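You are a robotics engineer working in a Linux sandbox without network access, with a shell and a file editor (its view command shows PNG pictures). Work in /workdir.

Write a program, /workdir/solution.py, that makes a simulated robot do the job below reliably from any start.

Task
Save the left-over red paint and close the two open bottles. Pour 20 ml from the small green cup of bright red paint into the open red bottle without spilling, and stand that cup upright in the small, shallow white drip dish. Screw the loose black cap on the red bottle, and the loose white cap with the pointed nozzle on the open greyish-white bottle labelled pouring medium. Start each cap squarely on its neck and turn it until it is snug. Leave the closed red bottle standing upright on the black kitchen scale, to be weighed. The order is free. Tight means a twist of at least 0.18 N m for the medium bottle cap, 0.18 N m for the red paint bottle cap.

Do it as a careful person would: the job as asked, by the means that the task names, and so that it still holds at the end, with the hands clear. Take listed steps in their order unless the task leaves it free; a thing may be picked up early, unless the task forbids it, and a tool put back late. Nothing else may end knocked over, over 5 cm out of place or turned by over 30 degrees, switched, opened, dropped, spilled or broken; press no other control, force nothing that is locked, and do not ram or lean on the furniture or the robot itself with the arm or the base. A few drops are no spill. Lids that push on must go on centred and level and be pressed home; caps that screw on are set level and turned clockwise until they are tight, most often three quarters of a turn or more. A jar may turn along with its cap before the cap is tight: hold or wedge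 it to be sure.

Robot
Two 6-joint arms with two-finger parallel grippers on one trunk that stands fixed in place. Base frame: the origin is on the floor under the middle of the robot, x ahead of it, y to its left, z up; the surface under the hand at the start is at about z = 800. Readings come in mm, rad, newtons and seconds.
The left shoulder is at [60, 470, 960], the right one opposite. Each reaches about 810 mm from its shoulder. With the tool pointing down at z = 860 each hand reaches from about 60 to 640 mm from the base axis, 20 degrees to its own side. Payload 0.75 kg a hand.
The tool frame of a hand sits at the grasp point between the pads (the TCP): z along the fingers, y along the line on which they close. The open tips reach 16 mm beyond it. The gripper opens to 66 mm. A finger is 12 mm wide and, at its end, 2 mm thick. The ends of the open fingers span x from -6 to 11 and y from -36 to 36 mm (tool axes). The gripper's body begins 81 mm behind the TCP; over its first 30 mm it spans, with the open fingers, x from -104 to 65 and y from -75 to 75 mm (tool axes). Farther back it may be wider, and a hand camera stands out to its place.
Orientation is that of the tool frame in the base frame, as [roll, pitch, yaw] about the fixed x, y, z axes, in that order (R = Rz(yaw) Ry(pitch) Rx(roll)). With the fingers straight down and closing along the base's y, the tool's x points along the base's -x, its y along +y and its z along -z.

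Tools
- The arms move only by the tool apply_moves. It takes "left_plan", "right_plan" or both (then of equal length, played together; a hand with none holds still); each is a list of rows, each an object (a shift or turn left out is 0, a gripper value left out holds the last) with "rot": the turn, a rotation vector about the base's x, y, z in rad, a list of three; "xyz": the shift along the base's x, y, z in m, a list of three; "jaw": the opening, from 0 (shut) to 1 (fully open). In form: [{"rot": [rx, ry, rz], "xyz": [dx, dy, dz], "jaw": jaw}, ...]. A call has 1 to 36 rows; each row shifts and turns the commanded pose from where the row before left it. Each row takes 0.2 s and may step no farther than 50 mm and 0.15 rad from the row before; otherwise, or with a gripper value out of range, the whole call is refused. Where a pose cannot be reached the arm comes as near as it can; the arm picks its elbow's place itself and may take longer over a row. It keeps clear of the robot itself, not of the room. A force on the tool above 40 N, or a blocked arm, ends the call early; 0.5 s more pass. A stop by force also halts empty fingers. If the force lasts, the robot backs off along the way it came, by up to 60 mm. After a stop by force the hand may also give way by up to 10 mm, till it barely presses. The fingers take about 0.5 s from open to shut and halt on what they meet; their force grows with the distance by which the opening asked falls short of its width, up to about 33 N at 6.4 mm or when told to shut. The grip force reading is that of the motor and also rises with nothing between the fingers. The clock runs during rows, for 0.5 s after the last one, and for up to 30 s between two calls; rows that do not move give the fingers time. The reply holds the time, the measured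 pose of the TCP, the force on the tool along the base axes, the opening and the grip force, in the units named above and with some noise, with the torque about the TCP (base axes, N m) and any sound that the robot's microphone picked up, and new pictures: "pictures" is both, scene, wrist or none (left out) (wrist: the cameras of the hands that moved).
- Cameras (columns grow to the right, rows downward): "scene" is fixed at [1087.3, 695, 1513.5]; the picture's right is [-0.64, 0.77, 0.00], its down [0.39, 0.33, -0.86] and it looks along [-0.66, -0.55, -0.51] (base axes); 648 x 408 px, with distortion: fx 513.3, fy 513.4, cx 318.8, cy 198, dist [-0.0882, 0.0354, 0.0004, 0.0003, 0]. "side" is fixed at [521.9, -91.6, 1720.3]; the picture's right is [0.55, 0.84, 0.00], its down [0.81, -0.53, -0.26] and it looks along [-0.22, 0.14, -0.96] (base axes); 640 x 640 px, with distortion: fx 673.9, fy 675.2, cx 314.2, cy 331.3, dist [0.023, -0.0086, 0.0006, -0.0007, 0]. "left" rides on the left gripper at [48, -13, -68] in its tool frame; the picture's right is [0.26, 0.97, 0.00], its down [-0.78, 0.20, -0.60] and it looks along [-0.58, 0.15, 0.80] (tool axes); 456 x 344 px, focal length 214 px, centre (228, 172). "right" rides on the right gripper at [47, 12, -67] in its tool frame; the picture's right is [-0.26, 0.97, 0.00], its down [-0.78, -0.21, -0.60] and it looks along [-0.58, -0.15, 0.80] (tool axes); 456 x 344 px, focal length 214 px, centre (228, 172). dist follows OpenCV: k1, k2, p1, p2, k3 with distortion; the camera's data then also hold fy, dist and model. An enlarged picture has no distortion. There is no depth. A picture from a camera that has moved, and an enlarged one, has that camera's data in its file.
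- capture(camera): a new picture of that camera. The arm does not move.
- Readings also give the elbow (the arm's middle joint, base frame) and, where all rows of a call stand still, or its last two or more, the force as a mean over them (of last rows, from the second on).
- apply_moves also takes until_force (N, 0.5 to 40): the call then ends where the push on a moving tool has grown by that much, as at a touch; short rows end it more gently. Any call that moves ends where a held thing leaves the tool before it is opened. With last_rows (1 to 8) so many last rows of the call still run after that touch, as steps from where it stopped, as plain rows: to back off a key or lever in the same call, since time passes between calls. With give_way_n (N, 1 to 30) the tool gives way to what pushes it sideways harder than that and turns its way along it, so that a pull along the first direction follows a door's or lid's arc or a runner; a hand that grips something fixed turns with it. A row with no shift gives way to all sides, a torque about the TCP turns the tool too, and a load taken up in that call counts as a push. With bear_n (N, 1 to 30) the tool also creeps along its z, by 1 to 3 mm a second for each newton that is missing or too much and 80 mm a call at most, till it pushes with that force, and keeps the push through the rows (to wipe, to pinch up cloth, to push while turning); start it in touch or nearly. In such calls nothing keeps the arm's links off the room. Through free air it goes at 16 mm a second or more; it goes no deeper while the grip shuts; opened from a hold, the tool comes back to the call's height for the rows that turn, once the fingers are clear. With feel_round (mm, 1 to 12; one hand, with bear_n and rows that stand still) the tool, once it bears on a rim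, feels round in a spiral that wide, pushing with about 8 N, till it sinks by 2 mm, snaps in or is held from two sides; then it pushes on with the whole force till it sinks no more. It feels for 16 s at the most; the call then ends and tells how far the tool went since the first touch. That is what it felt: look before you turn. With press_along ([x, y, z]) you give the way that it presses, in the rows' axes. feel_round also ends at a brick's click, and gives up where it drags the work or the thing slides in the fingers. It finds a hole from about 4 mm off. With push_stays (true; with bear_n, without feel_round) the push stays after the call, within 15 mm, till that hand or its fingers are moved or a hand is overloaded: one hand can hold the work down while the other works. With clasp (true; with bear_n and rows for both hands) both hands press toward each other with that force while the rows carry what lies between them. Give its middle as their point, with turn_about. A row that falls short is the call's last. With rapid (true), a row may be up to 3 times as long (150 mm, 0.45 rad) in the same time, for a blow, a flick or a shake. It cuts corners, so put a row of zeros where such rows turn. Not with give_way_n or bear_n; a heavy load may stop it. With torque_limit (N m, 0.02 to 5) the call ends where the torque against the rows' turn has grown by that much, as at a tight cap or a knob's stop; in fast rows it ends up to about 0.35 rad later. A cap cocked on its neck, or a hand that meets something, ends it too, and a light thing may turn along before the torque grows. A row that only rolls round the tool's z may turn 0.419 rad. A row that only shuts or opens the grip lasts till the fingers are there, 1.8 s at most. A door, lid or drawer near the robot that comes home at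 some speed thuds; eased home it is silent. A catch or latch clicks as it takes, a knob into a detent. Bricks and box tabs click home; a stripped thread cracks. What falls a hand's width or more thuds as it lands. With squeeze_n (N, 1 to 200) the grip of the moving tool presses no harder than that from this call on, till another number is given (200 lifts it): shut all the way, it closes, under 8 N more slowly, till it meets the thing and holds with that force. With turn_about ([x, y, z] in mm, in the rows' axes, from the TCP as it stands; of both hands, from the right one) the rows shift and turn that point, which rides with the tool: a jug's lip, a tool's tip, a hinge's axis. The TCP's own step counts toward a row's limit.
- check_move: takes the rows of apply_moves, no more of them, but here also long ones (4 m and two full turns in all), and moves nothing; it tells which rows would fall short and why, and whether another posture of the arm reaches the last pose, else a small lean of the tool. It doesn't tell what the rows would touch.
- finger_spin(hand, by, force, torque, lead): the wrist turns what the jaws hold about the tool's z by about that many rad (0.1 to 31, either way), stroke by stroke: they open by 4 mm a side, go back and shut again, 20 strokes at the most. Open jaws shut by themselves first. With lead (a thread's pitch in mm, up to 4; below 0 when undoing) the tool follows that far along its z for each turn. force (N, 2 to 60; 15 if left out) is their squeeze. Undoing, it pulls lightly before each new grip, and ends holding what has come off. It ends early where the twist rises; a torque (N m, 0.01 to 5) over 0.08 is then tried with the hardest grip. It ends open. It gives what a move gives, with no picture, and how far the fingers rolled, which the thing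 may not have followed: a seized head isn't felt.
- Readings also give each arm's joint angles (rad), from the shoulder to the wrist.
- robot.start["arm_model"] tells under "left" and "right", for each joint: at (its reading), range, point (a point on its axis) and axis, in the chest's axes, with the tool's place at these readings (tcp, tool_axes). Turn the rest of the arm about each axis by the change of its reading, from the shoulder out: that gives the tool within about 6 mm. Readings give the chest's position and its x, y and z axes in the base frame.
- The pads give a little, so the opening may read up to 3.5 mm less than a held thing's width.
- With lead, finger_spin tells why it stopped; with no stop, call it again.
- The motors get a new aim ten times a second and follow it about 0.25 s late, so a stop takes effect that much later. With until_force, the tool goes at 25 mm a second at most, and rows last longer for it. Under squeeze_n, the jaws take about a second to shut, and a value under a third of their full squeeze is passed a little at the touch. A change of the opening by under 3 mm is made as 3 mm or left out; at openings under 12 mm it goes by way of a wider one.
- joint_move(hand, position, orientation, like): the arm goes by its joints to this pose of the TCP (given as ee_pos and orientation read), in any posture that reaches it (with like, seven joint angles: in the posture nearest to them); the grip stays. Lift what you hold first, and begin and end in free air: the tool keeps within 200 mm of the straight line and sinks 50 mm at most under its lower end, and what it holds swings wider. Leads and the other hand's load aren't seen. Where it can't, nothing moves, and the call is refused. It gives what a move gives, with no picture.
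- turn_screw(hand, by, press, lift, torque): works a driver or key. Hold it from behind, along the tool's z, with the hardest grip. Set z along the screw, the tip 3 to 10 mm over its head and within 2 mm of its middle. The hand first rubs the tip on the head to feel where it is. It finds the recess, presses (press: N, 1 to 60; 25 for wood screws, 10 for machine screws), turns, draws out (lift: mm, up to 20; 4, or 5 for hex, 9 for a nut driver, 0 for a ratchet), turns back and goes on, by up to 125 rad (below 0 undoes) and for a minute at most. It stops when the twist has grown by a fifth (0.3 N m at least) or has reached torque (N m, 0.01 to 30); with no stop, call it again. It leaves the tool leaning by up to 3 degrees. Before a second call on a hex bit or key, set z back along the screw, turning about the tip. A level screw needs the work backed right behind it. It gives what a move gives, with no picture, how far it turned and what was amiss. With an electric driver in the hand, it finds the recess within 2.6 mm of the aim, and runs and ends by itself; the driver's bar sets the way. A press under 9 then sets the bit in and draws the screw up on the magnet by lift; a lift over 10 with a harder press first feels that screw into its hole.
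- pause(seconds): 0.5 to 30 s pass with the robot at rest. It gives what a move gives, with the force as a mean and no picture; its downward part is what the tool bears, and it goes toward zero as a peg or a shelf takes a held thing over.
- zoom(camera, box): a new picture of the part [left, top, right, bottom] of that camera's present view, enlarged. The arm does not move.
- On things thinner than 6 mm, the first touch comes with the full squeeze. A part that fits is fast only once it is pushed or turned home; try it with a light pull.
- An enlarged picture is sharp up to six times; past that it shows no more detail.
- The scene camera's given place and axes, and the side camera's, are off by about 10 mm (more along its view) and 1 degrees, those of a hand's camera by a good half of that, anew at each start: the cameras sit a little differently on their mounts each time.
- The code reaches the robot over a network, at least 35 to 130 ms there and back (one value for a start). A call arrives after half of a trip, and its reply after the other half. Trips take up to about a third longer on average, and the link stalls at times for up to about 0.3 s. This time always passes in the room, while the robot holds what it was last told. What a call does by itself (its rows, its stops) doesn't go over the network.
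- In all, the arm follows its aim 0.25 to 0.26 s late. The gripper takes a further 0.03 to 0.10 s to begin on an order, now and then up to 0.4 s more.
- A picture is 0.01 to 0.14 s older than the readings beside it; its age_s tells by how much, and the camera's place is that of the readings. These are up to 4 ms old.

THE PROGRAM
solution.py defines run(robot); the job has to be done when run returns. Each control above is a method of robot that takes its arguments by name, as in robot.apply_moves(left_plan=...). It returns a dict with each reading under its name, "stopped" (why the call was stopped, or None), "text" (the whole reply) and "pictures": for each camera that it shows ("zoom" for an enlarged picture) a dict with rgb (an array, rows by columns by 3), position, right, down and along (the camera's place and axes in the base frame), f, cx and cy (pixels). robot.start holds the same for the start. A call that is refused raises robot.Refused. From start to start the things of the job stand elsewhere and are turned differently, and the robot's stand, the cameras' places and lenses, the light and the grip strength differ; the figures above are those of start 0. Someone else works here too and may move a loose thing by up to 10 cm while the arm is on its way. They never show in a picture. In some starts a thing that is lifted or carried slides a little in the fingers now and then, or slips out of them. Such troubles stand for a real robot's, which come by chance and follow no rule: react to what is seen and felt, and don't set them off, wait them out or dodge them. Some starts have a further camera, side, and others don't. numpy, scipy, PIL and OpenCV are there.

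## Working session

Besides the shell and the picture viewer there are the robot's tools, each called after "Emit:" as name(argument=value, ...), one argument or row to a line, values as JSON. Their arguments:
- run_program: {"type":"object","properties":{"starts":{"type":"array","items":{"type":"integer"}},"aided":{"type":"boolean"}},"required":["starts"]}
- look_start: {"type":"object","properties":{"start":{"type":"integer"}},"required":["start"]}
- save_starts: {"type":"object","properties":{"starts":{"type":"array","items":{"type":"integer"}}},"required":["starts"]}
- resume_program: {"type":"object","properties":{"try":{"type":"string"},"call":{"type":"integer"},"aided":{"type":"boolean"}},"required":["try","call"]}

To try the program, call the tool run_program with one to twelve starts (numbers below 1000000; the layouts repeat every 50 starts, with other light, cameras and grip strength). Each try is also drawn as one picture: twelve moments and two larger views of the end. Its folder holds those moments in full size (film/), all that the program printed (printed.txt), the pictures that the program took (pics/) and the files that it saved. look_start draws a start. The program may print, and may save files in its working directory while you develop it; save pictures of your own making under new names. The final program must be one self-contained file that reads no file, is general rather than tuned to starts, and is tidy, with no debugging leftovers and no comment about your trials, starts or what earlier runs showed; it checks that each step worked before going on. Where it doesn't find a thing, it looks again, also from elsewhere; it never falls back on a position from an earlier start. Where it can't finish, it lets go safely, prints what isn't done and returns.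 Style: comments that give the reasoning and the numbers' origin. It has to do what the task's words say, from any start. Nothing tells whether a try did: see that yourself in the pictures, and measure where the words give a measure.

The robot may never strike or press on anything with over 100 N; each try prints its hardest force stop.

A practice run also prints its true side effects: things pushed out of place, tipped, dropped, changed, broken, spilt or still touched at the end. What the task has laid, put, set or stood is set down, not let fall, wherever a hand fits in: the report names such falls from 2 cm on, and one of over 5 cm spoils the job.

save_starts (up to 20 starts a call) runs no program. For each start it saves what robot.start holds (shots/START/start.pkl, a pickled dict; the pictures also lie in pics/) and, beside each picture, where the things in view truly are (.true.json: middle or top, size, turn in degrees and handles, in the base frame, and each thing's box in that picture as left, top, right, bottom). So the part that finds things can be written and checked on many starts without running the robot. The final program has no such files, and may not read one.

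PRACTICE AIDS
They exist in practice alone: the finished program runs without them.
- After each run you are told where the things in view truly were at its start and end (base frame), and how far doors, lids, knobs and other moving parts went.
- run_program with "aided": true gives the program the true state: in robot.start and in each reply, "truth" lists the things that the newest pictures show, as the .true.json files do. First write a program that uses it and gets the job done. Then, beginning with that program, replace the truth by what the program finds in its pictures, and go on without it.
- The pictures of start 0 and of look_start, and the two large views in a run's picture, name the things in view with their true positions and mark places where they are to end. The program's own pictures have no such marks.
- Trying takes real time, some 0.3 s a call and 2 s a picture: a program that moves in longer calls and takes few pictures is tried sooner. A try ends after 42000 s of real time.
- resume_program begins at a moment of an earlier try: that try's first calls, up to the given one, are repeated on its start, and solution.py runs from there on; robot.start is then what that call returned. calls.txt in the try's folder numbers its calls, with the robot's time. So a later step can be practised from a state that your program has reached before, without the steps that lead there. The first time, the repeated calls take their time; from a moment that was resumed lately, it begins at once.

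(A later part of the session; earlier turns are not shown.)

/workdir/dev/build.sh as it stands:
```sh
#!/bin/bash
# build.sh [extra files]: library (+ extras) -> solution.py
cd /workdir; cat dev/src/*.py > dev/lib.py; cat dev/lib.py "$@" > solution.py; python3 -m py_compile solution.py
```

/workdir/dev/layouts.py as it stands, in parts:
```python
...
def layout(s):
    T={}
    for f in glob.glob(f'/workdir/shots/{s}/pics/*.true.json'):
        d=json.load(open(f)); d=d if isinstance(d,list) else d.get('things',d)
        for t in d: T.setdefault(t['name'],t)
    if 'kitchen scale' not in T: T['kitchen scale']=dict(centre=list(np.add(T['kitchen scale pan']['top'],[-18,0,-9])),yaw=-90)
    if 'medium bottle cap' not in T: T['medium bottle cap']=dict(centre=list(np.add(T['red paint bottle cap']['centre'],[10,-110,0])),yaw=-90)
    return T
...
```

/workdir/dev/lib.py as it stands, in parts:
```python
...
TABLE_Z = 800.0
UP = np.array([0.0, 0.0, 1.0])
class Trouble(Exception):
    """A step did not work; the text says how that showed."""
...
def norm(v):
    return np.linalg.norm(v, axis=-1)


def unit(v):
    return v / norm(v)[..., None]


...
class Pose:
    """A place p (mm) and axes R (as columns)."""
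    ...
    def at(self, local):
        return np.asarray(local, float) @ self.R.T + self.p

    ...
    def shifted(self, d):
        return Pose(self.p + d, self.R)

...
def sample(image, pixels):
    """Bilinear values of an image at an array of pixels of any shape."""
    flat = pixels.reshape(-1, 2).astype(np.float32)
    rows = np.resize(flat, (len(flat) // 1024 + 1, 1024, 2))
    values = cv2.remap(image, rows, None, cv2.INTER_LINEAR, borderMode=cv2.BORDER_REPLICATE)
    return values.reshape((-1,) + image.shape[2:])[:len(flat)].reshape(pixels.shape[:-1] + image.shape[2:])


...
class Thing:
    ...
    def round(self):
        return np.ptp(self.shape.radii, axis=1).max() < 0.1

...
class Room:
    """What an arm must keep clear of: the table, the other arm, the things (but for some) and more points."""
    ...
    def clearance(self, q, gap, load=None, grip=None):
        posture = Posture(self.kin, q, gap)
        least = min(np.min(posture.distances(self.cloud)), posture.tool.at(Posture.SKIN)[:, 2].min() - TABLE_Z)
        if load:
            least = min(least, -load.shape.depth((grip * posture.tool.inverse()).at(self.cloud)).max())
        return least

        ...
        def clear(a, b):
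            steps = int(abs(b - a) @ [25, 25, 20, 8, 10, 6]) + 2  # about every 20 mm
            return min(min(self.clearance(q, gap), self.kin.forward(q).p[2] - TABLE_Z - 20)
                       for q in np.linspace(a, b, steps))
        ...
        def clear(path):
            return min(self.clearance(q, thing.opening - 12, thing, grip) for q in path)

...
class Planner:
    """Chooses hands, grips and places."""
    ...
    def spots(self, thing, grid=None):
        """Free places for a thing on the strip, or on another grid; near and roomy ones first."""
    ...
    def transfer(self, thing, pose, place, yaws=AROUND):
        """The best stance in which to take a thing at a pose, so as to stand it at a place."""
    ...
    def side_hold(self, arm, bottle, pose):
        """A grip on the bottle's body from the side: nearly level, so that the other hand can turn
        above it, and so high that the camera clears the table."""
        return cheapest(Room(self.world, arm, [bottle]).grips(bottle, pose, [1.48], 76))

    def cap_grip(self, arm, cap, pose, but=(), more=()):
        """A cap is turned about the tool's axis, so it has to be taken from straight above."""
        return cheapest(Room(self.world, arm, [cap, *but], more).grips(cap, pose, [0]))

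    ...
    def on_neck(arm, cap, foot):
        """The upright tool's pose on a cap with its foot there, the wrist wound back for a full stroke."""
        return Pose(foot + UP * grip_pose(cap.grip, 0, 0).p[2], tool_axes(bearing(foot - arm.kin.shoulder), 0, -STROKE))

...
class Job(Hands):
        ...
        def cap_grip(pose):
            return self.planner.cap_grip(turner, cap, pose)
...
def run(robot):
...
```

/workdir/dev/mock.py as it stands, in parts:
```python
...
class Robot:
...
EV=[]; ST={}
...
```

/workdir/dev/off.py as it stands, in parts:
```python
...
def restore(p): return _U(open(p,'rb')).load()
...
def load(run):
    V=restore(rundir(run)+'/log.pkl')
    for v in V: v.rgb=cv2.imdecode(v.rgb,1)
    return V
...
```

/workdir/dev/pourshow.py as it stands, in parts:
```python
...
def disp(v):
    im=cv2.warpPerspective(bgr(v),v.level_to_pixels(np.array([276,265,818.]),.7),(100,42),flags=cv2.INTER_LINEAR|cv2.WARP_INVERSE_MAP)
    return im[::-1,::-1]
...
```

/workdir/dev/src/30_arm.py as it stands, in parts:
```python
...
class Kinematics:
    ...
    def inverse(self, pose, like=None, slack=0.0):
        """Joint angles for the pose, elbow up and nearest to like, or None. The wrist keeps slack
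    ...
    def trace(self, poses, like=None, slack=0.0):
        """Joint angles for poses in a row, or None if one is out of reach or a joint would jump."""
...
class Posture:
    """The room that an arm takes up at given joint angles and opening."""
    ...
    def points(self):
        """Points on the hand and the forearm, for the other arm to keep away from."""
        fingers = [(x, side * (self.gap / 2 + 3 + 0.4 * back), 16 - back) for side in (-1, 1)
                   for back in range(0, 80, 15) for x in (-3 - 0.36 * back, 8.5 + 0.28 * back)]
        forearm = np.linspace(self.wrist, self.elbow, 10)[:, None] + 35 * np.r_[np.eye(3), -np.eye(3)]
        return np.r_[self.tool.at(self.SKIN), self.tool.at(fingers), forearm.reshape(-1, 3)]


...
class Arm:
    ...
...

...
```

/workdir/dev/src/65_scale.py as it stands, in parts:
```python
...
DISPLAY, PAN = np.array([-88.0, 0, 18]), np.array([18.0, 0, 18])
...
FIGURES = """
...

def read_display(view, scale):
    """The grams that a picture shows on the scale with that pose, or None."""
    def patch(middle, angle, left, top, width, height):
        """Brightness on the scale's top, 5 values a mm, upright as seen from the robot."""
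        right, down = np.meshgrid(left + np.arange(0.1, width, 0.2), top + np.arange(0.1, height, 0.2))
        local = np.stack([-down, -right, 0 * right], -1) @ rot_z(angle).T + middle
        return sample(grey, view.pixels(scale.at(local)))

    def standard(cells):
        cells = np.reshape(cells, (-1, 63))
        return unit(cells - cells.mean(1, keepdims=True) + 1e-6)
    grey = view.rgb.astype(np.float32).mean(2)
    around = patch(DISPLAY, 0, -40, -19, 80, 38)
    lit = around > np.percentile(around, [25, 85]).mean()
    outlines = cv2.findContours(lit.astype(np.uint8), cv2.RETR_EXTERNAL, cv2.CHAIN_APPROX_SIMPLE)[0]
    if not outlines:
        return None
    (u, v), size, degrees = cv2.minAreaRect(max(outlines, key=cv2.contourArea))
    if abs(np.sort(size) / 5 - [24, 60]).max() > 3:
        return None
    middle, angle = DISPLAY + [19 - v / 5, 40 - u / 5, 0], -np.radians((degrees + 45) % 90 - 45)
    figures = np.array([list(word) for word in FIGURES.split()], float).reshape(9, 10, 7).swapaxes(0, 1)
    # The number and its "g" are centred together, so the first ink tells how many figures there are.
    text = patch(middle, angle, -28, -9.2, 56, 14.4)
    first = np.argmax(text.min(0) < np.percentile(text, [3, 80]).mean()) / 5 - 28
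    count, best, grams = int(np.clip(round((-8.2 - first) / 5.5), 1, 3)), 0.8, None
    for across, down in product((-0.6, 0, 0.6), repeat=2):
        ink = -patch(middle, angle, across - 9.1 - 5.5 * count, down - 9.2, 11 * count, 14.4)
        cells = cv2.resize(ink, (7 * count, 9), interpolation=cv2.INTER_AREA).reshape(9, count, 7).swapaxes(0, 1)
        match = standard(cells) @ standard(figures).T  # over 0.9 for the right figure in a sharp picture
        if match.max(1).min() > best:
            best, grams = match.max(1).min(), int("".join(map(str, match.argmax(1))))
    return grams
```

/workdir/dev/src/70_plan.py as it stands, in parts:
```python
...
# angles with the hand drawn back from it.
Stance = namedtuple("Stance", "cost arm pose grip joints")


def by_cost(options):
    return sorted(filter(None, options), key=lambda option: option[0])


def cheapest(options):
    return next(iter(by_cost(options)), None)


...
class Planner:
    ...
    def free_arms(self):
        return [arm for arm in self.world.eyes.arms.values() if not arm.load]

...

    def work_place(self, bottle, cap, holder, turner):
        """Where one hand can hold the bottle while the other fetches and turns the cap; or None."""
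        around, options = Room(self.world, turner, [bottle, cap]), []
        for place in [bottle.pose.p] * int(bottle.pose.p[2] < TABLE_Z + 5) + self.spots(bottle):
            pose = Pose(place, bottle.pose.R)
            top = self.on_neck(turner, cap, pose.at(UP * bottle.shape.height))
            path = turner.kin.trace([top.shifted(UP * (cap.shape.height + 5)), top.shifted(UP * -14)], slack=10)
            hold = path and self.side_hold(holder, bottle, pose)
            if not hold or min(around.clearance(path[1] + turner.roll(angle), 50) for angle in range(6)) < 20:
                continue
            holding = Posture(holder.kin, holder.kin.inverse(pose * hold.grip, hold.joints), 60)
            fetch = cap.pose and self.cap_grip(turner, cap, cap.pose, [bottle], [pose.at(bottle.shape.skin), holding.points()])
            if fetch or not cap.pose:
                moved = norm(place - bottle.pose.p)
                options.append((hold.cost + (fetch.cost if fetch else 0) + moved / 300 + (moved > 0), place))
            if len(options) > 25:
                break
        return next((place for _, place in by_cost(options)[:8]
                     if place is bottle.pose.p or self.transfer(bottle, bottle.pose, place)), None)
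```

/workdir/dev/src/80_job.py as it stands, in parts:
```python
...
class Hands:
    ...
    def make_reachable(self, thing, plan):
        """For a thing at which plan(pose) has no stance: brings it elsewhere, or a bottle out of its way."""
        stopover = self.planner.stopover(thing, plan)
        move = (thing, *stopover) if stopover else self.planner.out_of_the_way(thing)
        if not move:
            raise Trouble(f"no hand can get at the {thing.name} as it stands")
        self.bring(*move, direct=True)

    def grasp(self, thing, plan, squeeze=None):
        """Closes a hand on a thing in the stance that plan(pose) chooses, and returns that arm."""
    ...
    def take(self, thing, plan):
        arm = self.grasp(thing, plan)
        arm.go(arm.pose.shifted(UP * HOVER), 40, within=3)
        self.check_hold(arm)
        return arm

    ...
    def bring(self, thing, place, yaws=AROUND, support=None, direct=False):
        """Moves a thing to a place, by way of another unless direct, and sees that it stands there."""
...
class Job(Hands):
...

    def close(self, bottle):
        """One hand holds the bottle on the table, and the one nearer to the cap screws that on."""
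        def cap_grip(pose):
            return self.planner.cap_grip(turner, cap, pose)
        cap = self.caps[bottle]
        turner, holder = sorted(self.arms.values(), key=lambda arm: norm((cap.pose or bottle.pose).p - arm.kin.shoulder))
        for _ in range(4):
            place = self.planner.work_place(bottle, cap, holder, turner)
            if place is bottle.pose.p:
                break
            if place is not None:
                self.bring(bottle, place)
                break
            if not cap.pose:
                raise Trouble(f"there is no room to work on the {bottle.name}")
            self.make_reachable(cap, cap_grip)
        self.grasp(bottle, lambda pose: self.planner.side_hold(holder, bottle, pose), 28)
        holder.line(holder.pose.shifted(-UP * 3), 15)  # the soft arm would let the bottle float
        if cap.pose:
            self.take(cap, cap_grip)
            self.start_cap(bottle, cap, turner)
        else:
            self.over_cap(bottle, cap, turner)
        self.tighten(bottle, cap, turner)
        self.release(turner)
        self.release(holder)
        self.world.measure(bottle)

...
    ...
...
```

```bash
    def start_cap(self, bottle, cap, turner):
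        """Sets the cap squarely on the neck and gives it half a turn; from then on it is part of the bottle."""
        def sunk():
            return (bottle.pose.at(UP * bottle.shape.height) - cap.pose.p)[2]
        for _ in range(3):
            # The hand stops short, where its camera still sees the mouth beyond the cap.
            top = self.planner.on_neck(turner, cap, bottle.pose.at(UP * bottle.shape.height))
            self.carry(turner, top.shifted(UP * 25 - top.R[:, 0] * 25) * cap.held)
            self.eyes.look(turner)
            self.world.measure_held(cap, turner)
            if cap.held.axis @ -UP < np.cos(0.08) or norm(cap.held.p[:2]) > 3:
                raise Trouble(f"the {cap.name} sits askew in the fingers")
            self.world.measure(bottle, turner)
            top = top.shifted(bottle.pose.at(UP * bottle.shape.height) - (top * cap.held).p)
            for height in (12, 4, -2):
                turner.go(top.shifted(UP * height), 25, within=0.6, height=2.5, point=cap.held.p, tries=4)
            turner.line(top.shifted(-UP * (DROP + 1)), 10)
            self.check_hold(turner)
            turner.jaws(0)
            # A cap that has caught on the rim falls into place as it turns; a cocked one jams early.
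            turned = self.screw(turner, np.pi)
            if sunk() > DROP - 3 and turner.twist < TIGHT:
                bottle.put_on(cap, bottle.shape.height - DROP - PITCH)
                turner.load = bottle
                return
            turner.play([turner.command - turner.roll(turned) + turner.sinking(-PITCH * turned / (2 * np.pi))])
            turner.line(top.shifted(UP * 20), 20)
        raise Trouble(f"the {cap.name} won't go on squarely")

    def over_cap(self, bottle, cap, turner):
        """Brings the open hand round a cap that is already on its neck."""
        top = self.planner.on_neck(turner, cap, bottle.pose.at(UP * (bottle.shape.height - cap.shape.height + 2)))
        above = turner.kin.inverse(top.shifted(UP * (cap.shape.height + 10)))
        if above is None:
            raise Trouble(f"the {cap.name} is out of reach")
        turner.jaws(cap.opening)
        self.travel(turner, above)
        turner.load = bottle
        turner.go(top, 40, height=1.5)

    @staticmethod
    def screw(turner, angle):
        """Turns clockwise and follows the thread down, by up to that angle or till the twist says
        tight; returns the angle turned. The twist rises by some 0.7 N m a radian once the cap seats."""
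        turned = 0
        while turned < angle and turner.twist < TIGHT:
            step = 0.2 if turner.twist < 0.16 else 0.06
            turner.play([turner.command + turner.roll(step) + turner.sinking(PITCH * step / (2 * np.pi))], rest=0)
            turned += step
        return turned

    def tighten(self, bottle, cap, turner):
        for _ in range(5):
            turner.jaws(0)
            if abs(turner.gap - 2 * cap.shape.radius) > 4:
                raise Trouble(f"the fingers don't hold the {cap.name}")
            self.screw(turner, STROKE - 0.1 - turner.joints @ turner.roll(1))
            if turner.twist >= TIGHT:
                return
            turner.jaws(2 * cap.shape.radius + 14)
            turner.play([turner.command - turner.roll(STROKE + turner.joints @ turner.roll(1))])
            # The fingertips must stay above the cap's edge, or they would grip the bottle's shoulder.
            foot = bottle.pose.at(UP * (bottle.shape.height - cap.shape.height + 2))
            turner.settle(self.planner.on_neck(turner, cap, foot), within=1.2, height=1.5)
        raise Trouble(f"the {cap.name} turns and turns without getting tight")


def run(robot):
    job = Job(robot)
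    steps, failures = job.steps(), 0
    while steps and failures < 4:
        try:
            if failures:
                job.let_go()
                job.look_around()
            steps[0][1]()
            steps, failures = steps[1:], 0
        except (Trouble, robot.Refused) as trouble:
            print(f"Trying to {steps[0][0]}: {trouble}")
            failures += 1
    if steps:
        try:
            job.let_go()
        except (Trouble, robot.Refused) as trouble:
            print(f"Trying to let go: {trouble}")
        print("Not done: " + "; ".join(name for name, _ in steps))
EOF
python3 - <<'EOF'
def edit(p,*pairs):
    s=open(p).read()
    for a,b in pairs:
        assert a in s,(p,a)
        s=s.replace(a,b)
    open(p,'w').write(s)
edit('dev/src/30_arm.py',
('''        self.load = None  # the thing in the fingers
''','''        self.load = None  # the thing in the fingers
        # In front of its shoulder, above everything and out of the fixed cameras' way.
        self.parking = self.kin.inverse(Pose(self.kin.shoulder + [240, 0, 170], tool_axes(0)))
'''),
('''    @property
    def posture(self):''','''    @property
    def twist(self):
        """The torque (N m) against a clockwise roll of the tool."""
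        return -(self.reading("wrist_torque") @ self.read_pose().axis)

    def roll(self, angle):
        """The change of joint angles that rolls the tool clockwise, as seen from behind it."""
        return np.r_[np.zeros(5), -self.kin.side * angle]

    def sinking(self, mm):
        """The change of joint angles that lowers the tool a little."""
        return np.linalg.lstsq(self.kin.jacobian(self.command), np.r_[-UP * mm, 0, 0, 0], rcond=1e-5)[0]

    @property
    def posture(self):'''))
s=open('dev/src/40_link.py').read(); a=s.index("def tool_axes"); b=s.index("def survey_joints"); ta=s[a:b]
edit('dev/src/40_link.py',(ta,''),
("    def survey(self, park):",'''    def overview(self):
        return [view for name in self.fixed for view in self.quarters(name)]

    def survey(self):'''),
("        self.table = None\n","        self.table, self.ready = None, False\n"),
("            park(arm)\n        tiles","            arm.reset(arm.parking)\n        tiles"),
("            park(arm)\n            if len","            arm.swing(arm.parking)\n            if len"),
('''        return tiles + views["left"]''','''        self.ready = True
        return tiles + views["left"]'''))
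edit('dev/src/30_arm.py',("class Kinematics:",ta+"class Kinematics:"))
edit('dev/src/55_things.py',
('''        self.rest = None
        self.carrier, self.held = None, None  # the arm that has lifted it, and its pose in that tool's frame
''','''        self.rest, self.home = None, None  # its pose when standing, and where the robot first took it from
        # The arm that holds it, its pose in that tool's frame and the opening with which it was gripped.
        self.carrier, self.held, self.width = None, None, None
'''),
('''    def hides(self, points, eye):
        local''','''    def put_on(self, cap, level):
        """Makes a cap part of this bottle, its foot at that level. A neck that served as a grip is
        covered then, and the cap serves instead."""
        if self.grip > level - 5:
            self.grip = level + cap.grip
        self.shape = self.shape.topped(cap.shape, level)
        cap.rest = cap.carrier = None

    def hides(self, points, eye):
        local'''),
("def job_things():","DISH_FLOOR = 4.0  # how far the cup stands above the table in the dish\n\n\ndef job_things():"))
edit('dev/src/80_job.py',("        self.tare, self.home = None, None\n","        self.tare = None\n"),
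("            arm.load = thing\n            arm.jaws(0, sq","            arm.load, thing.home = thing, thing.home or thing.pose\n            arm.jaws(0, sq"))
edit('dev/src/60_find.py',
('''    # Likeness runs from about 0.2 to 0.5 for a thing that is there, and stays under 0.12 for clutter.
    SURE = 0.14
''','''    # Likeness runs from about 0.3 to 0.7 for a thing that is there, and stays under 0.22 for clutter.
    # Between the black fingers less of an outline shows.
    SURE, SURE_HELD = 0.24, 0.14
'''),
('''    def on_surface(self, places):
        """The places, put at the height of the table or of the scale."""
        scale, places = self.things["scale"], np.array(places, float)
        places[..., 2] = TABLE_Z + scale.shape.height - 1
        above = scale.pose is not None and scale.shape.depth(scale.pose.inverse().at(places)) > 0
        places[..., 2] = TABLE_Z + scale.shape.height * above
        return places
''','''    def on_surface(self, places, thing=None):
        """The places, put at the height of the table, the scale or, for the cup, the dish's floor."""
        scale, dish, places = self.things["scale"], self.things["dish"], np.array(places, float)
        places[..., 2] = TABLE_Z + scale.shape.height - 1
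        above = scale.pose is not None and scale.shape.depth(scale.pose.inverse().at(places)) > 0
        places[..., 2] = TABLE_Z + scale.shape.height * above
        if thing is self.things["cup"] and dish.pose:
            places[..., 2] += DISH_FLOOR * (norm((places - dish.pose.p)[..., :2]) < 7)
        return places

    def cup_in_dish(self):
        """The dish leaves the cup 4 mm of play; a cup on its rim would be farther off."""
        cup, dish = self.things["cup"], self.things["dish"]
        return bool(cup.rest and dish.pose and not cup.carrier and norm((cup.pose.p - dish.pose.p)[:2]) < 7)

    def clutter(self):
        """The other cups, the canvas and the tools begin some 10 cm beyond the scale. They aren't told
        apart: all there counts as taken up to a cup's height, save round the things of the job."""
        if not self.things["scale"].pose:
            return np.zeros((0, 3))
        x, y = np.meshgrid(self.things["scale"].pose.p[0] + np.arange(220, 400, 25), np.arange(-500, 500, 25))
        points = np.stack([x, y, 0 * x + TABLE_Z + 55], -1).reshape(-1, 3)
        standing = [thing.rest.p for thing in self.others()]
        return points[norm((points[:, None] - standing)[..., :2]).min(1) > 80]
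'''),
("places = self.on_surface(middle + shifts)","places = self.on_surface(middle + shifts, thing)"),
('''        spread = [doubt, doubt, 0, 0, 0, 0 if thing.round else 2 * doubt / thing.shape.radius]
''','''        give = bool(thing.carrier)  # a hand that holds it on the table may still make it lean
        spread = [doubt, doubt, 0.7 * give, 0.01 * give, 0.01 * give, 0 if thing.round else 2 * doubt / thing.shape.radius]
'''),
('''        for thing in self.things.values():
            if thing.carrier or thing.pose and self.likeness(thing, thing.pose, views)[0] > self.SURE:
                continue
            if not self.search(thing, views, *REACH):
                views = views + look_closer()
                if not self.search(thing, views, *REACH):
                    raise Trouble(f"the {thing.name} is not seen standing anywhere in reach")
''','''        def found():
            return (thing.pose and self.likeness(thing, thing.pose, views)[0] > self.SURE
                    or self.search(thing, views, *REACH))
        for thing in self.things.values():
            if self.in_the_open(thing) and not found():
                views = views + look_closer()
                if not found():
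                    raise Trouble(f"the {thing.name} is not seen standing anywhere in reach")

    def in_the_open(self, thing):
        """Not in a hand, not screwed on a bottle, and not covered by the cup."""
        return not (thing.carrier or thing.joined or thing is self.things["dish"] and self.cup_in_dish())
'''),
('''        for thing in self.others(*[each.load for each in self.eyes.arms.values()]):
''','''        for thing in filter(self.in_the_open, self.things.values()):
'''),
("likeness < 1.5 * self.SURE","likeness < 1.1 * self.SURE"),
("if max(likeness) < self.SURE:","if max(likeness) < self.SURE_HELD:"),
('''        pose = self.fit(thing, thing.pose, views, 3)
        if self''','''        pose = self.fit(thing, Pose(self.on_surface(thing.pose.p, thing), rot_z(bearing(thing.pose.R[:, 0]))), views, 3)
        if self'''))
edit('dev/src/55_things.py',("        cap.rest = cap.carrier = None\n","        cap.rest, cap.carrier, cap.joined = None, None, True\n"),
("        self.carrier, self.held, self.width = None, None, None\n","        self.carrier, self.held, self.width = None, None, None\n        self.joined = False  # a cap that is on its bottle\n"))
edit('dev/mock.py',("Eyes.survey=lambda self,park: [park(a) for a in self.arms.values()]","def survey(self):\n    [a.reset(a.parking) for a in self.arms.values()]; self.ready=True\nEyes.survey=survey"),
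("        if t.pose is None:","        if t.pose is None and not t.joined:"),
("        t=self.load; z=","        t=self.load\n        if t.carrier: self.g=35.; return\n        z="),
('''_lk=Planner.lookout
def lk(*a):
    q=_lk(*a)
    if q is None: EV.append('NOLOOKOUT')
    return q
Planner.lookout=lk''','''_lk=Planner.lookouts
def lk(*a):
    q=list(_lk(*a))
    if len(q)<2: EV.append('LOOKOUTS%d'%len(q))
    return q
Planner.lookouts=lk'''),
("(self.g==66 and c>-3 and -self.kin.forward(q).axis[2]<0.2 and self.kin.forward(q).p[2]<900)","(self.g==66 and c>-3 and -self.kin.forward(q).axis[2]<0.2 and self.kin.forward(q).p[2]<900 or self.name=='right' and self.kin.forward(q).p[2]>950 and ST['step'].startswith('close') and c>-3)"),
("        self.q=np.array(q);","        self.command=self.q=np.array(q);"),
("Arm.follow=follow","Arm.follow=Arm.play=follow"))
open('dev/mock_extra.py','w').write('''def twist(self):
    ST['tw']=ST.get('tw',0)+1
    if ST['tw']%150>=100:
        if ST['tw']%150>=104: ST['tw']=0
        return 1
    return 0
Arm.twist=property(twist)
_c=Job.close
def close(self,b): ST['tw']=0; _c(self,b)
Job.close=close
''')
EOF
dev/build.sh; python3 dev/mock.py '[0,5,7]' & python3 dev/mock.py '[1,6,29]'; wait
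```

```text
0 | | L:red0.0 L:cup0.3 | | L:red0.0 L:red1.5 R:bla0.0 | L:red0.0 | R:med0.6 L:med1.5 R:whi0.0 | R:med0.3 | (-2.1, 'close the medium bottle', 'left') 1245 rows 28s
1 | | L:red0.3 R:cup0.3 L:cup0.6 | | L:red0.3 L:red1.5 R:bla0.0 | L:red0.3 | R:med0.3 L:med1.5 R:whi0.0 | R:med0.3 | (-2.2, 'close the medium bottle', 'left') 1371 rows 54s
5 | | L:red0.0 L:cup0.0 | L:cup0.6 | L:bla0.6 L:red0.0 L:red1.5 R:bla0.0 | L:red0.0 | L:med1.5 R:whi0.0 | | (-2.0, 'close the medium bottle', 'left') 1351 rows 51s
7 | | L:red0.3 L:cup0.0 | L:cup0.6 | L:red0.3 L:red1.5 R:bla0.0 | L:red0.3 | R:med0.3 L:med1.5 R:whi0.0 | | (-2.2, 'close the medium bottle', 'left') 1337 rows 31s
Trying to close the red bottle: there is no free way for the black cap
Trying to close the red bottle: there is no free way for the black cap
Trying to close the red bottle: there is no free way for the black cap
Trying to close the red bottle: there is no free way for the black cap
Not done: close the red bottle; stand the red bottle on the scale; close the medium bottle; put the medium bottle back; see that all is still in place
6 | | L:red0.3 L:cup0.0 | | R:bla0.0 R:bla0.0 R:bla0.0 R:bla0.0 L:red1.5 R:bla0.0 | R:bla0.0 R:bla0.0 R:bla0.0 R:bla0.0 L:red1.5 R:bla0.0 | R:bla0.0 R:bla0.0 R:bla0.0 R:bla0.0 L:red1.5 R:bla0.0 | R:bla0.0 R:bla0.0 R:bla0.0 R:bla0.0 L:red1.5 R:bla0.0 (4.0, 'stand the cup in the dish', 'left') 2251 rows 141s
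Trying to close the red bottle: there is no free way for the black cap
Trying to close the red bottle: there is no free way for the black cap
Trying to close the red bottle: there is no free way for the black cap
Trying to close the red bottle: there is no free way for the black cap
Not done: close the red bottle; stand the red bottle on the scale; close the medium bottle; put the medium bottle back; see that all is still in place
29 | | L:red0.0 L:cup0.3 | | R:bla0.6 R:bla0.0 R:bla0.0 R:bla0.0 L:red1.5 R:bla0.0 | L:bla0.0 R:bla0.0 R:bla0.0 R:bla0.0 L:red1.5 R:bla0.0 | R:bla0.0 L:bla0.0 L:bla0.0 L:bla0.0 L:red1.5 R:bla0.0 | R:bla0.0 R:bla0.0 R:bla0.0 R:bla0.0 L:red1.5 R:bla0.0 (4.0, 'pour 20 ml into the red bottle', 'left') 2583 rows 177s
```

```bash
cd /workdir; cat > dev/t5.py <<'EOF'
from mock import *
def wp(self,bottle,cap,holder,turner):
    print({n:t.pose.p[:2].round() for n,t in self.world.things.items() if t.pose})
    around=Room(self.world, turner, [bottle, cap]); res={}
    for place in self.spots(bottle):
        pose = Pose(place, bottle.pose.R)
        top = self.on_neck(turner, cap, pose.at(UP * bottle.shape.height))
        path = turner.kin.trace([top.shifted(UP * (cap.shape.height + 5)), top.shifted(UP * -14)], slack=10)
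        hold = path and self.side_hold(holder, bottle, pose)
        if not path: r='r'
        elif not hold: r='h'
        elif min(around.clearance(path[1] + turner.roll(angle), 50) for angle in range(6)) < 20: r='c'
        else:
            holding = Posture(holder.kin, holder.kin.inverse(pose * hold.grip, hold.joints), 60)
            r='O' if self.cap_grip(turner, cap, cap.pose, [bottle], [pose.at(bottle.shape.skin), holding.points()]) else 'f'
            if r=='O' and not self.transfer(bottle,bottle.pose,place): r='t'
        res[tuple(place[:2])]=r
    print('y from',self.strip[1][-1],'down')
    for x in self.strip[0][::-1]: print('%4.0f'%x,''.join(res.get((x,y),'.') for y in self.strip[1][::-1]))
    raise KeyboardInterrupt
Planner.work_place=wp
for s in eval(sys.argv[1]):
    EV.clear(); ST.clear(); ST.update(T=layout(s%50),least=(99,),rows=0,rng=None)
    try: lib.run(Robot(s))
    except KeyboardInterrupt: pass
EOF
python3 dev/t5.py [6] > /tmp/a & python3 dev/t5.py [29]; wait; cat /tmp/a
```

```text
{'scale': array([380., 350.]), 'red bottle': array([398., 350.]), 'cup': array([604., 153.]), 'black cap': array([360., -40.]), 'medium bottle': array([440., -71.]), 'white cap': array([ 370., -150.]), 'dish': array([604., 153.])}
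y from 431.3 down
 465 ...........rrrrrrrrrrr.......hh
 445 ...........rrrrrrrrrrr.......hh
 425 ...........rrrrrrrrrrr.........
 405 ...........rrrrrrrrrrr.........
 385 ...........rrrrrrrrrr..........
 365 ...........rrrrrrrrrr..........
 345 ...........rrrrrrrrrr..........
 325 ...........rrrrrrrrrr..........
 305 ...........rrrrrrrrrrf....fffff
{'scale': array([430., 300.]), 'red bottle': array([448., 300.]), 'cup': array([452., 171.]), 'black cap': array([410., -90.]), 'medium bottle': array([ 516., -197.]), 'white cap': array([ 420., -200.]), 'dish': array([452., 171.])}
y from 373.01827518942713 down
 515 .............rrrrrrrrrrrr......
 495 ..............rrrrrrrrrrr......
 475 ..............rrrrrrrrrrrf.....
 455 ..............rrrrrrr..........
 435 ..............rrrrrrr..........
 415 ..............rrrrrr...........
 395 .............rrrrrrrr..........
 375 ...........rrrrrrrrrf.....f....
 355 ...........rrrrrrrrrff...ffffff
```

```bash
cd /workdir; cat > dev/ed.py <<'EOF'
def edit(p,*pairs):
    p='/workdir/dev/'+p; s=open(p).read()
    for a,b in pairs:
        assert s.count(a)==1,(p,a,s.count(a))
        s=s.replace(a,b)
    open(p,'w').write(s)
def between(p,a,b,new):
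    p='/workdir/dev/'+p; s=open(p).read(); i=s.index(a); j=s.index(b,i) if b else len(s)
    open(p,'w').write(s[:i]+new+s[j:])
EOF
python3 - <<'EOF'
import sys; sys.path.insert(0,'dev')
from ed import *
between('src/70_plan.py',"    def work_place(",None,'''    def work_place(self, bottle, cap):
        """Where one hand can hold the bottle while the other turns the cap; best where the bottle
        stands, and where the cap can be fetched as it lies."""
        options, arms = [], self.free_arms()
        places = [bottle.pose.p] * int(bottle.pose.p[2] < TABLE_Z + 5) + self.spots(bottle)
        for holder, turner in (arms, arms[::-1]):
            around, enough = Room(self.world, turner, [bottle, cap]), len(options) + 20
            for place in places:
                pose = Pose(place, bottle.pose.R)
                top = self.on_neck(turner, cap, pose.at(UP * bottle.shape.height))
                path = turner.kin.trace([top.shifted(UP * (cap.shape.height + 5)), top.shifted(UP * -14)], slack=8)
                hold = path and len(options) < enough and self.side_hold(holder, bottle, pose)
                if not hold or min(around.clearance(path[1] + turner.roll(angle), 50) for angle in range(6)) < 20:
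                    continue
                holding = Posture(holder.kin, holder.kin.inverse(pose * hold.grip, hold.joints), 60)
                taken, moved = [pose.at(bottle.shape.skin), holding.points()], norm(place - bottle.pose.p)
                fetch = cap.pose and self.cap_grip(turner, cap, cap.pose, [bottle], taken)
                cost = hold.cost + (fetch.cost if fetch else 3) + moved / 300 + 2 * (moved > 0)
                options.append(WorkPlace(cost, place if moved else None, holder, turner, taken))
        for work in by_cost(options)[:12]:
            if work.place is None or self.transfer(bottle, bottle.pose, work.place):
                return work
        if not options:
            raise Trouble(f"there is no room to work on the {bottle.name}")
        return cheapest(options)
''')
edit('src/70_plan.py',('''"cost arm pose grip joints")
''','''"cost arm pose grip joints")
# Where a bottle is capped (None: where it stands), by which arms, and the room that it and its holder take.
WorkPlace = namedtuple("WorkPlace", "cost place holder turner taken")
'''))
between('src/80_job.py',"    def close(self, bottle):","        self.grasp(bottle, lambda",'''    def close(self, bottle):
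        """One hand holds the bottle on the table, since it would turn along, and the other screws."""
        def fetch(pose):
            return self.planner.cap_grip(turner, cap, pose, [bottle], taken)
        cap = self.caps[bottle]
        for _ in range(4):
            _, place, holder, turner, taken = self.planner.work_place(bottle, cap)
            if cap.joined or fetch(cap.pose):
                break
            self.make_reachable(cap, fetch)
        if place is not None:
            self.bring(bottle, place)
''')
edit('src/80_job.py',('''        if cap.pose:
            self.take(cap, cap_grip)
            self.start_cap(bottle, cap, turner)
        else:
            self.over_cap(bottle, cap, turner)
''','''        if cap.joined:
            self.over_cap(bottle, cap, turner)
        else:
            self.take(cap, lambda pose: self.planner.cap_grip(turner, cap, pose))
            self.start_cap(bottle, cap, turner)
'''))
edit('mock.py',("or self.name=='right' and self.kin","or self.kin"))

between('src/65_scale.py',"def read_display",None,'''def read_display(view, scale):
    """The grams that a picture shows on the scale with that pose, or None."""
    def standard(cells):
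        return unit(cells - cells.mean(-1, keepdims=True) + 1e-6)
    # The display and its surroundings, 5 values a mm and upright as seen from the robot.
    right, down = np.meshgrid(np.arange(-34, 34, 0.2), np.arange(-18, 16, 0.2))
    pixels = view.pixels(scale.at(np.stack([-down, -right, 0 * right], -1) + DISPLAY))
    grey = sample(view.rgb.astype(np.float32).mean(2), pixels)
    # Ink is what is darker than its surroundings and under 5 mm wide, which holds under a glare too.
    ink = cv2.morphologyEx(cv2.GaussianBlur(grey, None, 1.5), cv2.MORPH_BLACKHAT, np.ones((25, 25)))
    cells = cv2.blur(ink, (8, 8))
    figures = np.array([list(word) for word in FIGURES.split()], float).reshape(9, 10, 7).swapaxes(0, 1)
    figures = standard(figures.reshape(10, 63))
    shifts = np.array(list(product(np.arange(-4, 4.1, 0.4), repeat=2)))  # for the errors of the poses
    grid = np.stack(np.meshgrid((np.arange(7) + 0.5) * 11 / 7, (np.arange(9) + 0.5) * 1.6), -1).reshape(63, 2)
    for length in (3, 2, 1):
        # The number and its "g" are centred together.
        corners = [(34 - 9.1 - 5.5 * length + 11 * k, 18 - 9.2) for k in range(length)]
        match = standard(sample(cells, 5 * (shifts[:, None, None] + np.array(corners)[:, None] + grid))) @ figures.T
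        best = match[match.max(2).sum(1).argmax()]
        second, first = np.sort(best)[:, -2:].T
        if first.min() > 0.7:  # over 0.9 for the right figure in a sharp picture
            return int("".join(map(str, best.argmax(1)))) if first.min() > 0.82 and (first - second).min() > 0.02 else None
    return None
''')
EOF
dev/build.sh; cat > dev/t6.py <<'EOF'
from off import *
V=load('024'); job=restore('/workdir/runs/024_start0/state_2.pkl')[0]; sc=job.world.things['scale'].pose
print([(v.call,read_display(v,sc)) for v in V if v.tag.startswith('weigh')])
d=pickle.load(open('dev/disp.pkl','rb')); print(type(d),len(d),type(d[0]), d[0].keys() if isinstance(d[0],dict) else [type(x) for x in d[0]])
EOF
python3 dev/t6.py; (python3 dev/mock.py '[6,29]' > /tmp/a &) ; ls runs | tr '\n' ' '
```

```text
[(111, 149), (112, None), (113, 149), (114, 149), (115, None), (116, 149), (189, 149), (190, 149), (191, 149), (193, 149), (195, 149), (197, 149), (199, 149), (201, 149), (203, 149), (205, 149), (207, 149), (209, 149), (211, 149), (213, 149), (215, 149), (217, 149), (219, 149), (221, 149), (223, 149), (225, 150), (227, 154), (229, 156), (231, 158), (233, 159), (235, 159), (237, 160), (239, 160), (241, 160), (243, 161), (245, 166), (247, 168), (249, 169), (251, 170), (253, 170), (255, 171), (259, 171)]
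<class 'list'> 106 <class 'tuple'> [<class 'str'>, <class 'str'>, <class 'tuple'>, <class 'numpy.ndarray'>]
005_start21 006_start21 007_start21 008_start21 008_start3 009_start3 009_start9 010_start3 011_start3 012_start3 013_start3 014_start3 015_start3 016_start3 017_start3 018_start3 019_start3 020_start3 021_start3 022_start3 023_start0 023_start12 023_start21 023_start34 023_start45 023_start7 024_start0 025_start0 025_start1 025_start2 
```

```bash
cat /tmp/a | tail -40; cd /workdir; ls; ls dev dev/src runs; wc -l dev/src/*.py
```

```text
6 | | L:red0.3 L:cup0.0 | | L:red0.3 L:red1.5 R:bla0.0 | L:red0.3 | R:med0.3 L:med1.5 R:whi0.0 | R:med0.3 | (-2.1, 'close the medium bottle', 'left') 1264 rows 27s
__pycache__
dev
pics
runs
shots
solution.py
start0
dev:
an1.py
an2.py
base0.py
build.sh
dbg.py
digits.txt
disp.pkl
e1.py
e10.py
e2.py
e3.py
e4.py
e5.py
e6.py
e7.py
e8.py
e9.py
ed.py
fing.py
lag.py
layouts.py
lib.py
loc0.py
loc1.py
m1.png
m2.png
mock.py
mock_extra.py
mont.py
mv.py
off.py
pourshow.py
show.py
src
survey.py
t.py
t2.py
t3.py
t4.py
t5.py
t6.py
tfind.py
x0.py

dev/src:
00_head.py
10_geom.py
20_table.py
30_arm.py
40_link.py
50_shape.py
55_things.py
60_find.py
65_scale.py
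70_plan.py
80_job.py

runs:
005_start21
006_start21
007_start21
008_start21
008_start3
009_start3
009_start9
010_start3
011_start3
012_start3
013_start3
014_start3
015_start3
016_start3
017_start3
018_start3
019_start3
020_start3
021_start3
022_start3
023_start0
023_start12
023_start21
023_start34
023_start45
023_start7
024_start0
025_start0
025_start1
025_start2
    18 dev/src/00_head.py
   123 dev/src/10_geom.py
   131 dev/src/20_table.py
   362 dev/src/30_arm.py
   135 dev/src/40_link.py
   123 dev/src/50_shape.py
    89 dev/src/55_things.py
   209 dev/src/60_find.py
    44 dev/src/65_scale.py
   350 dev/src/70_plan.py
   427 dev/src/80_job.py
  2011 total
```

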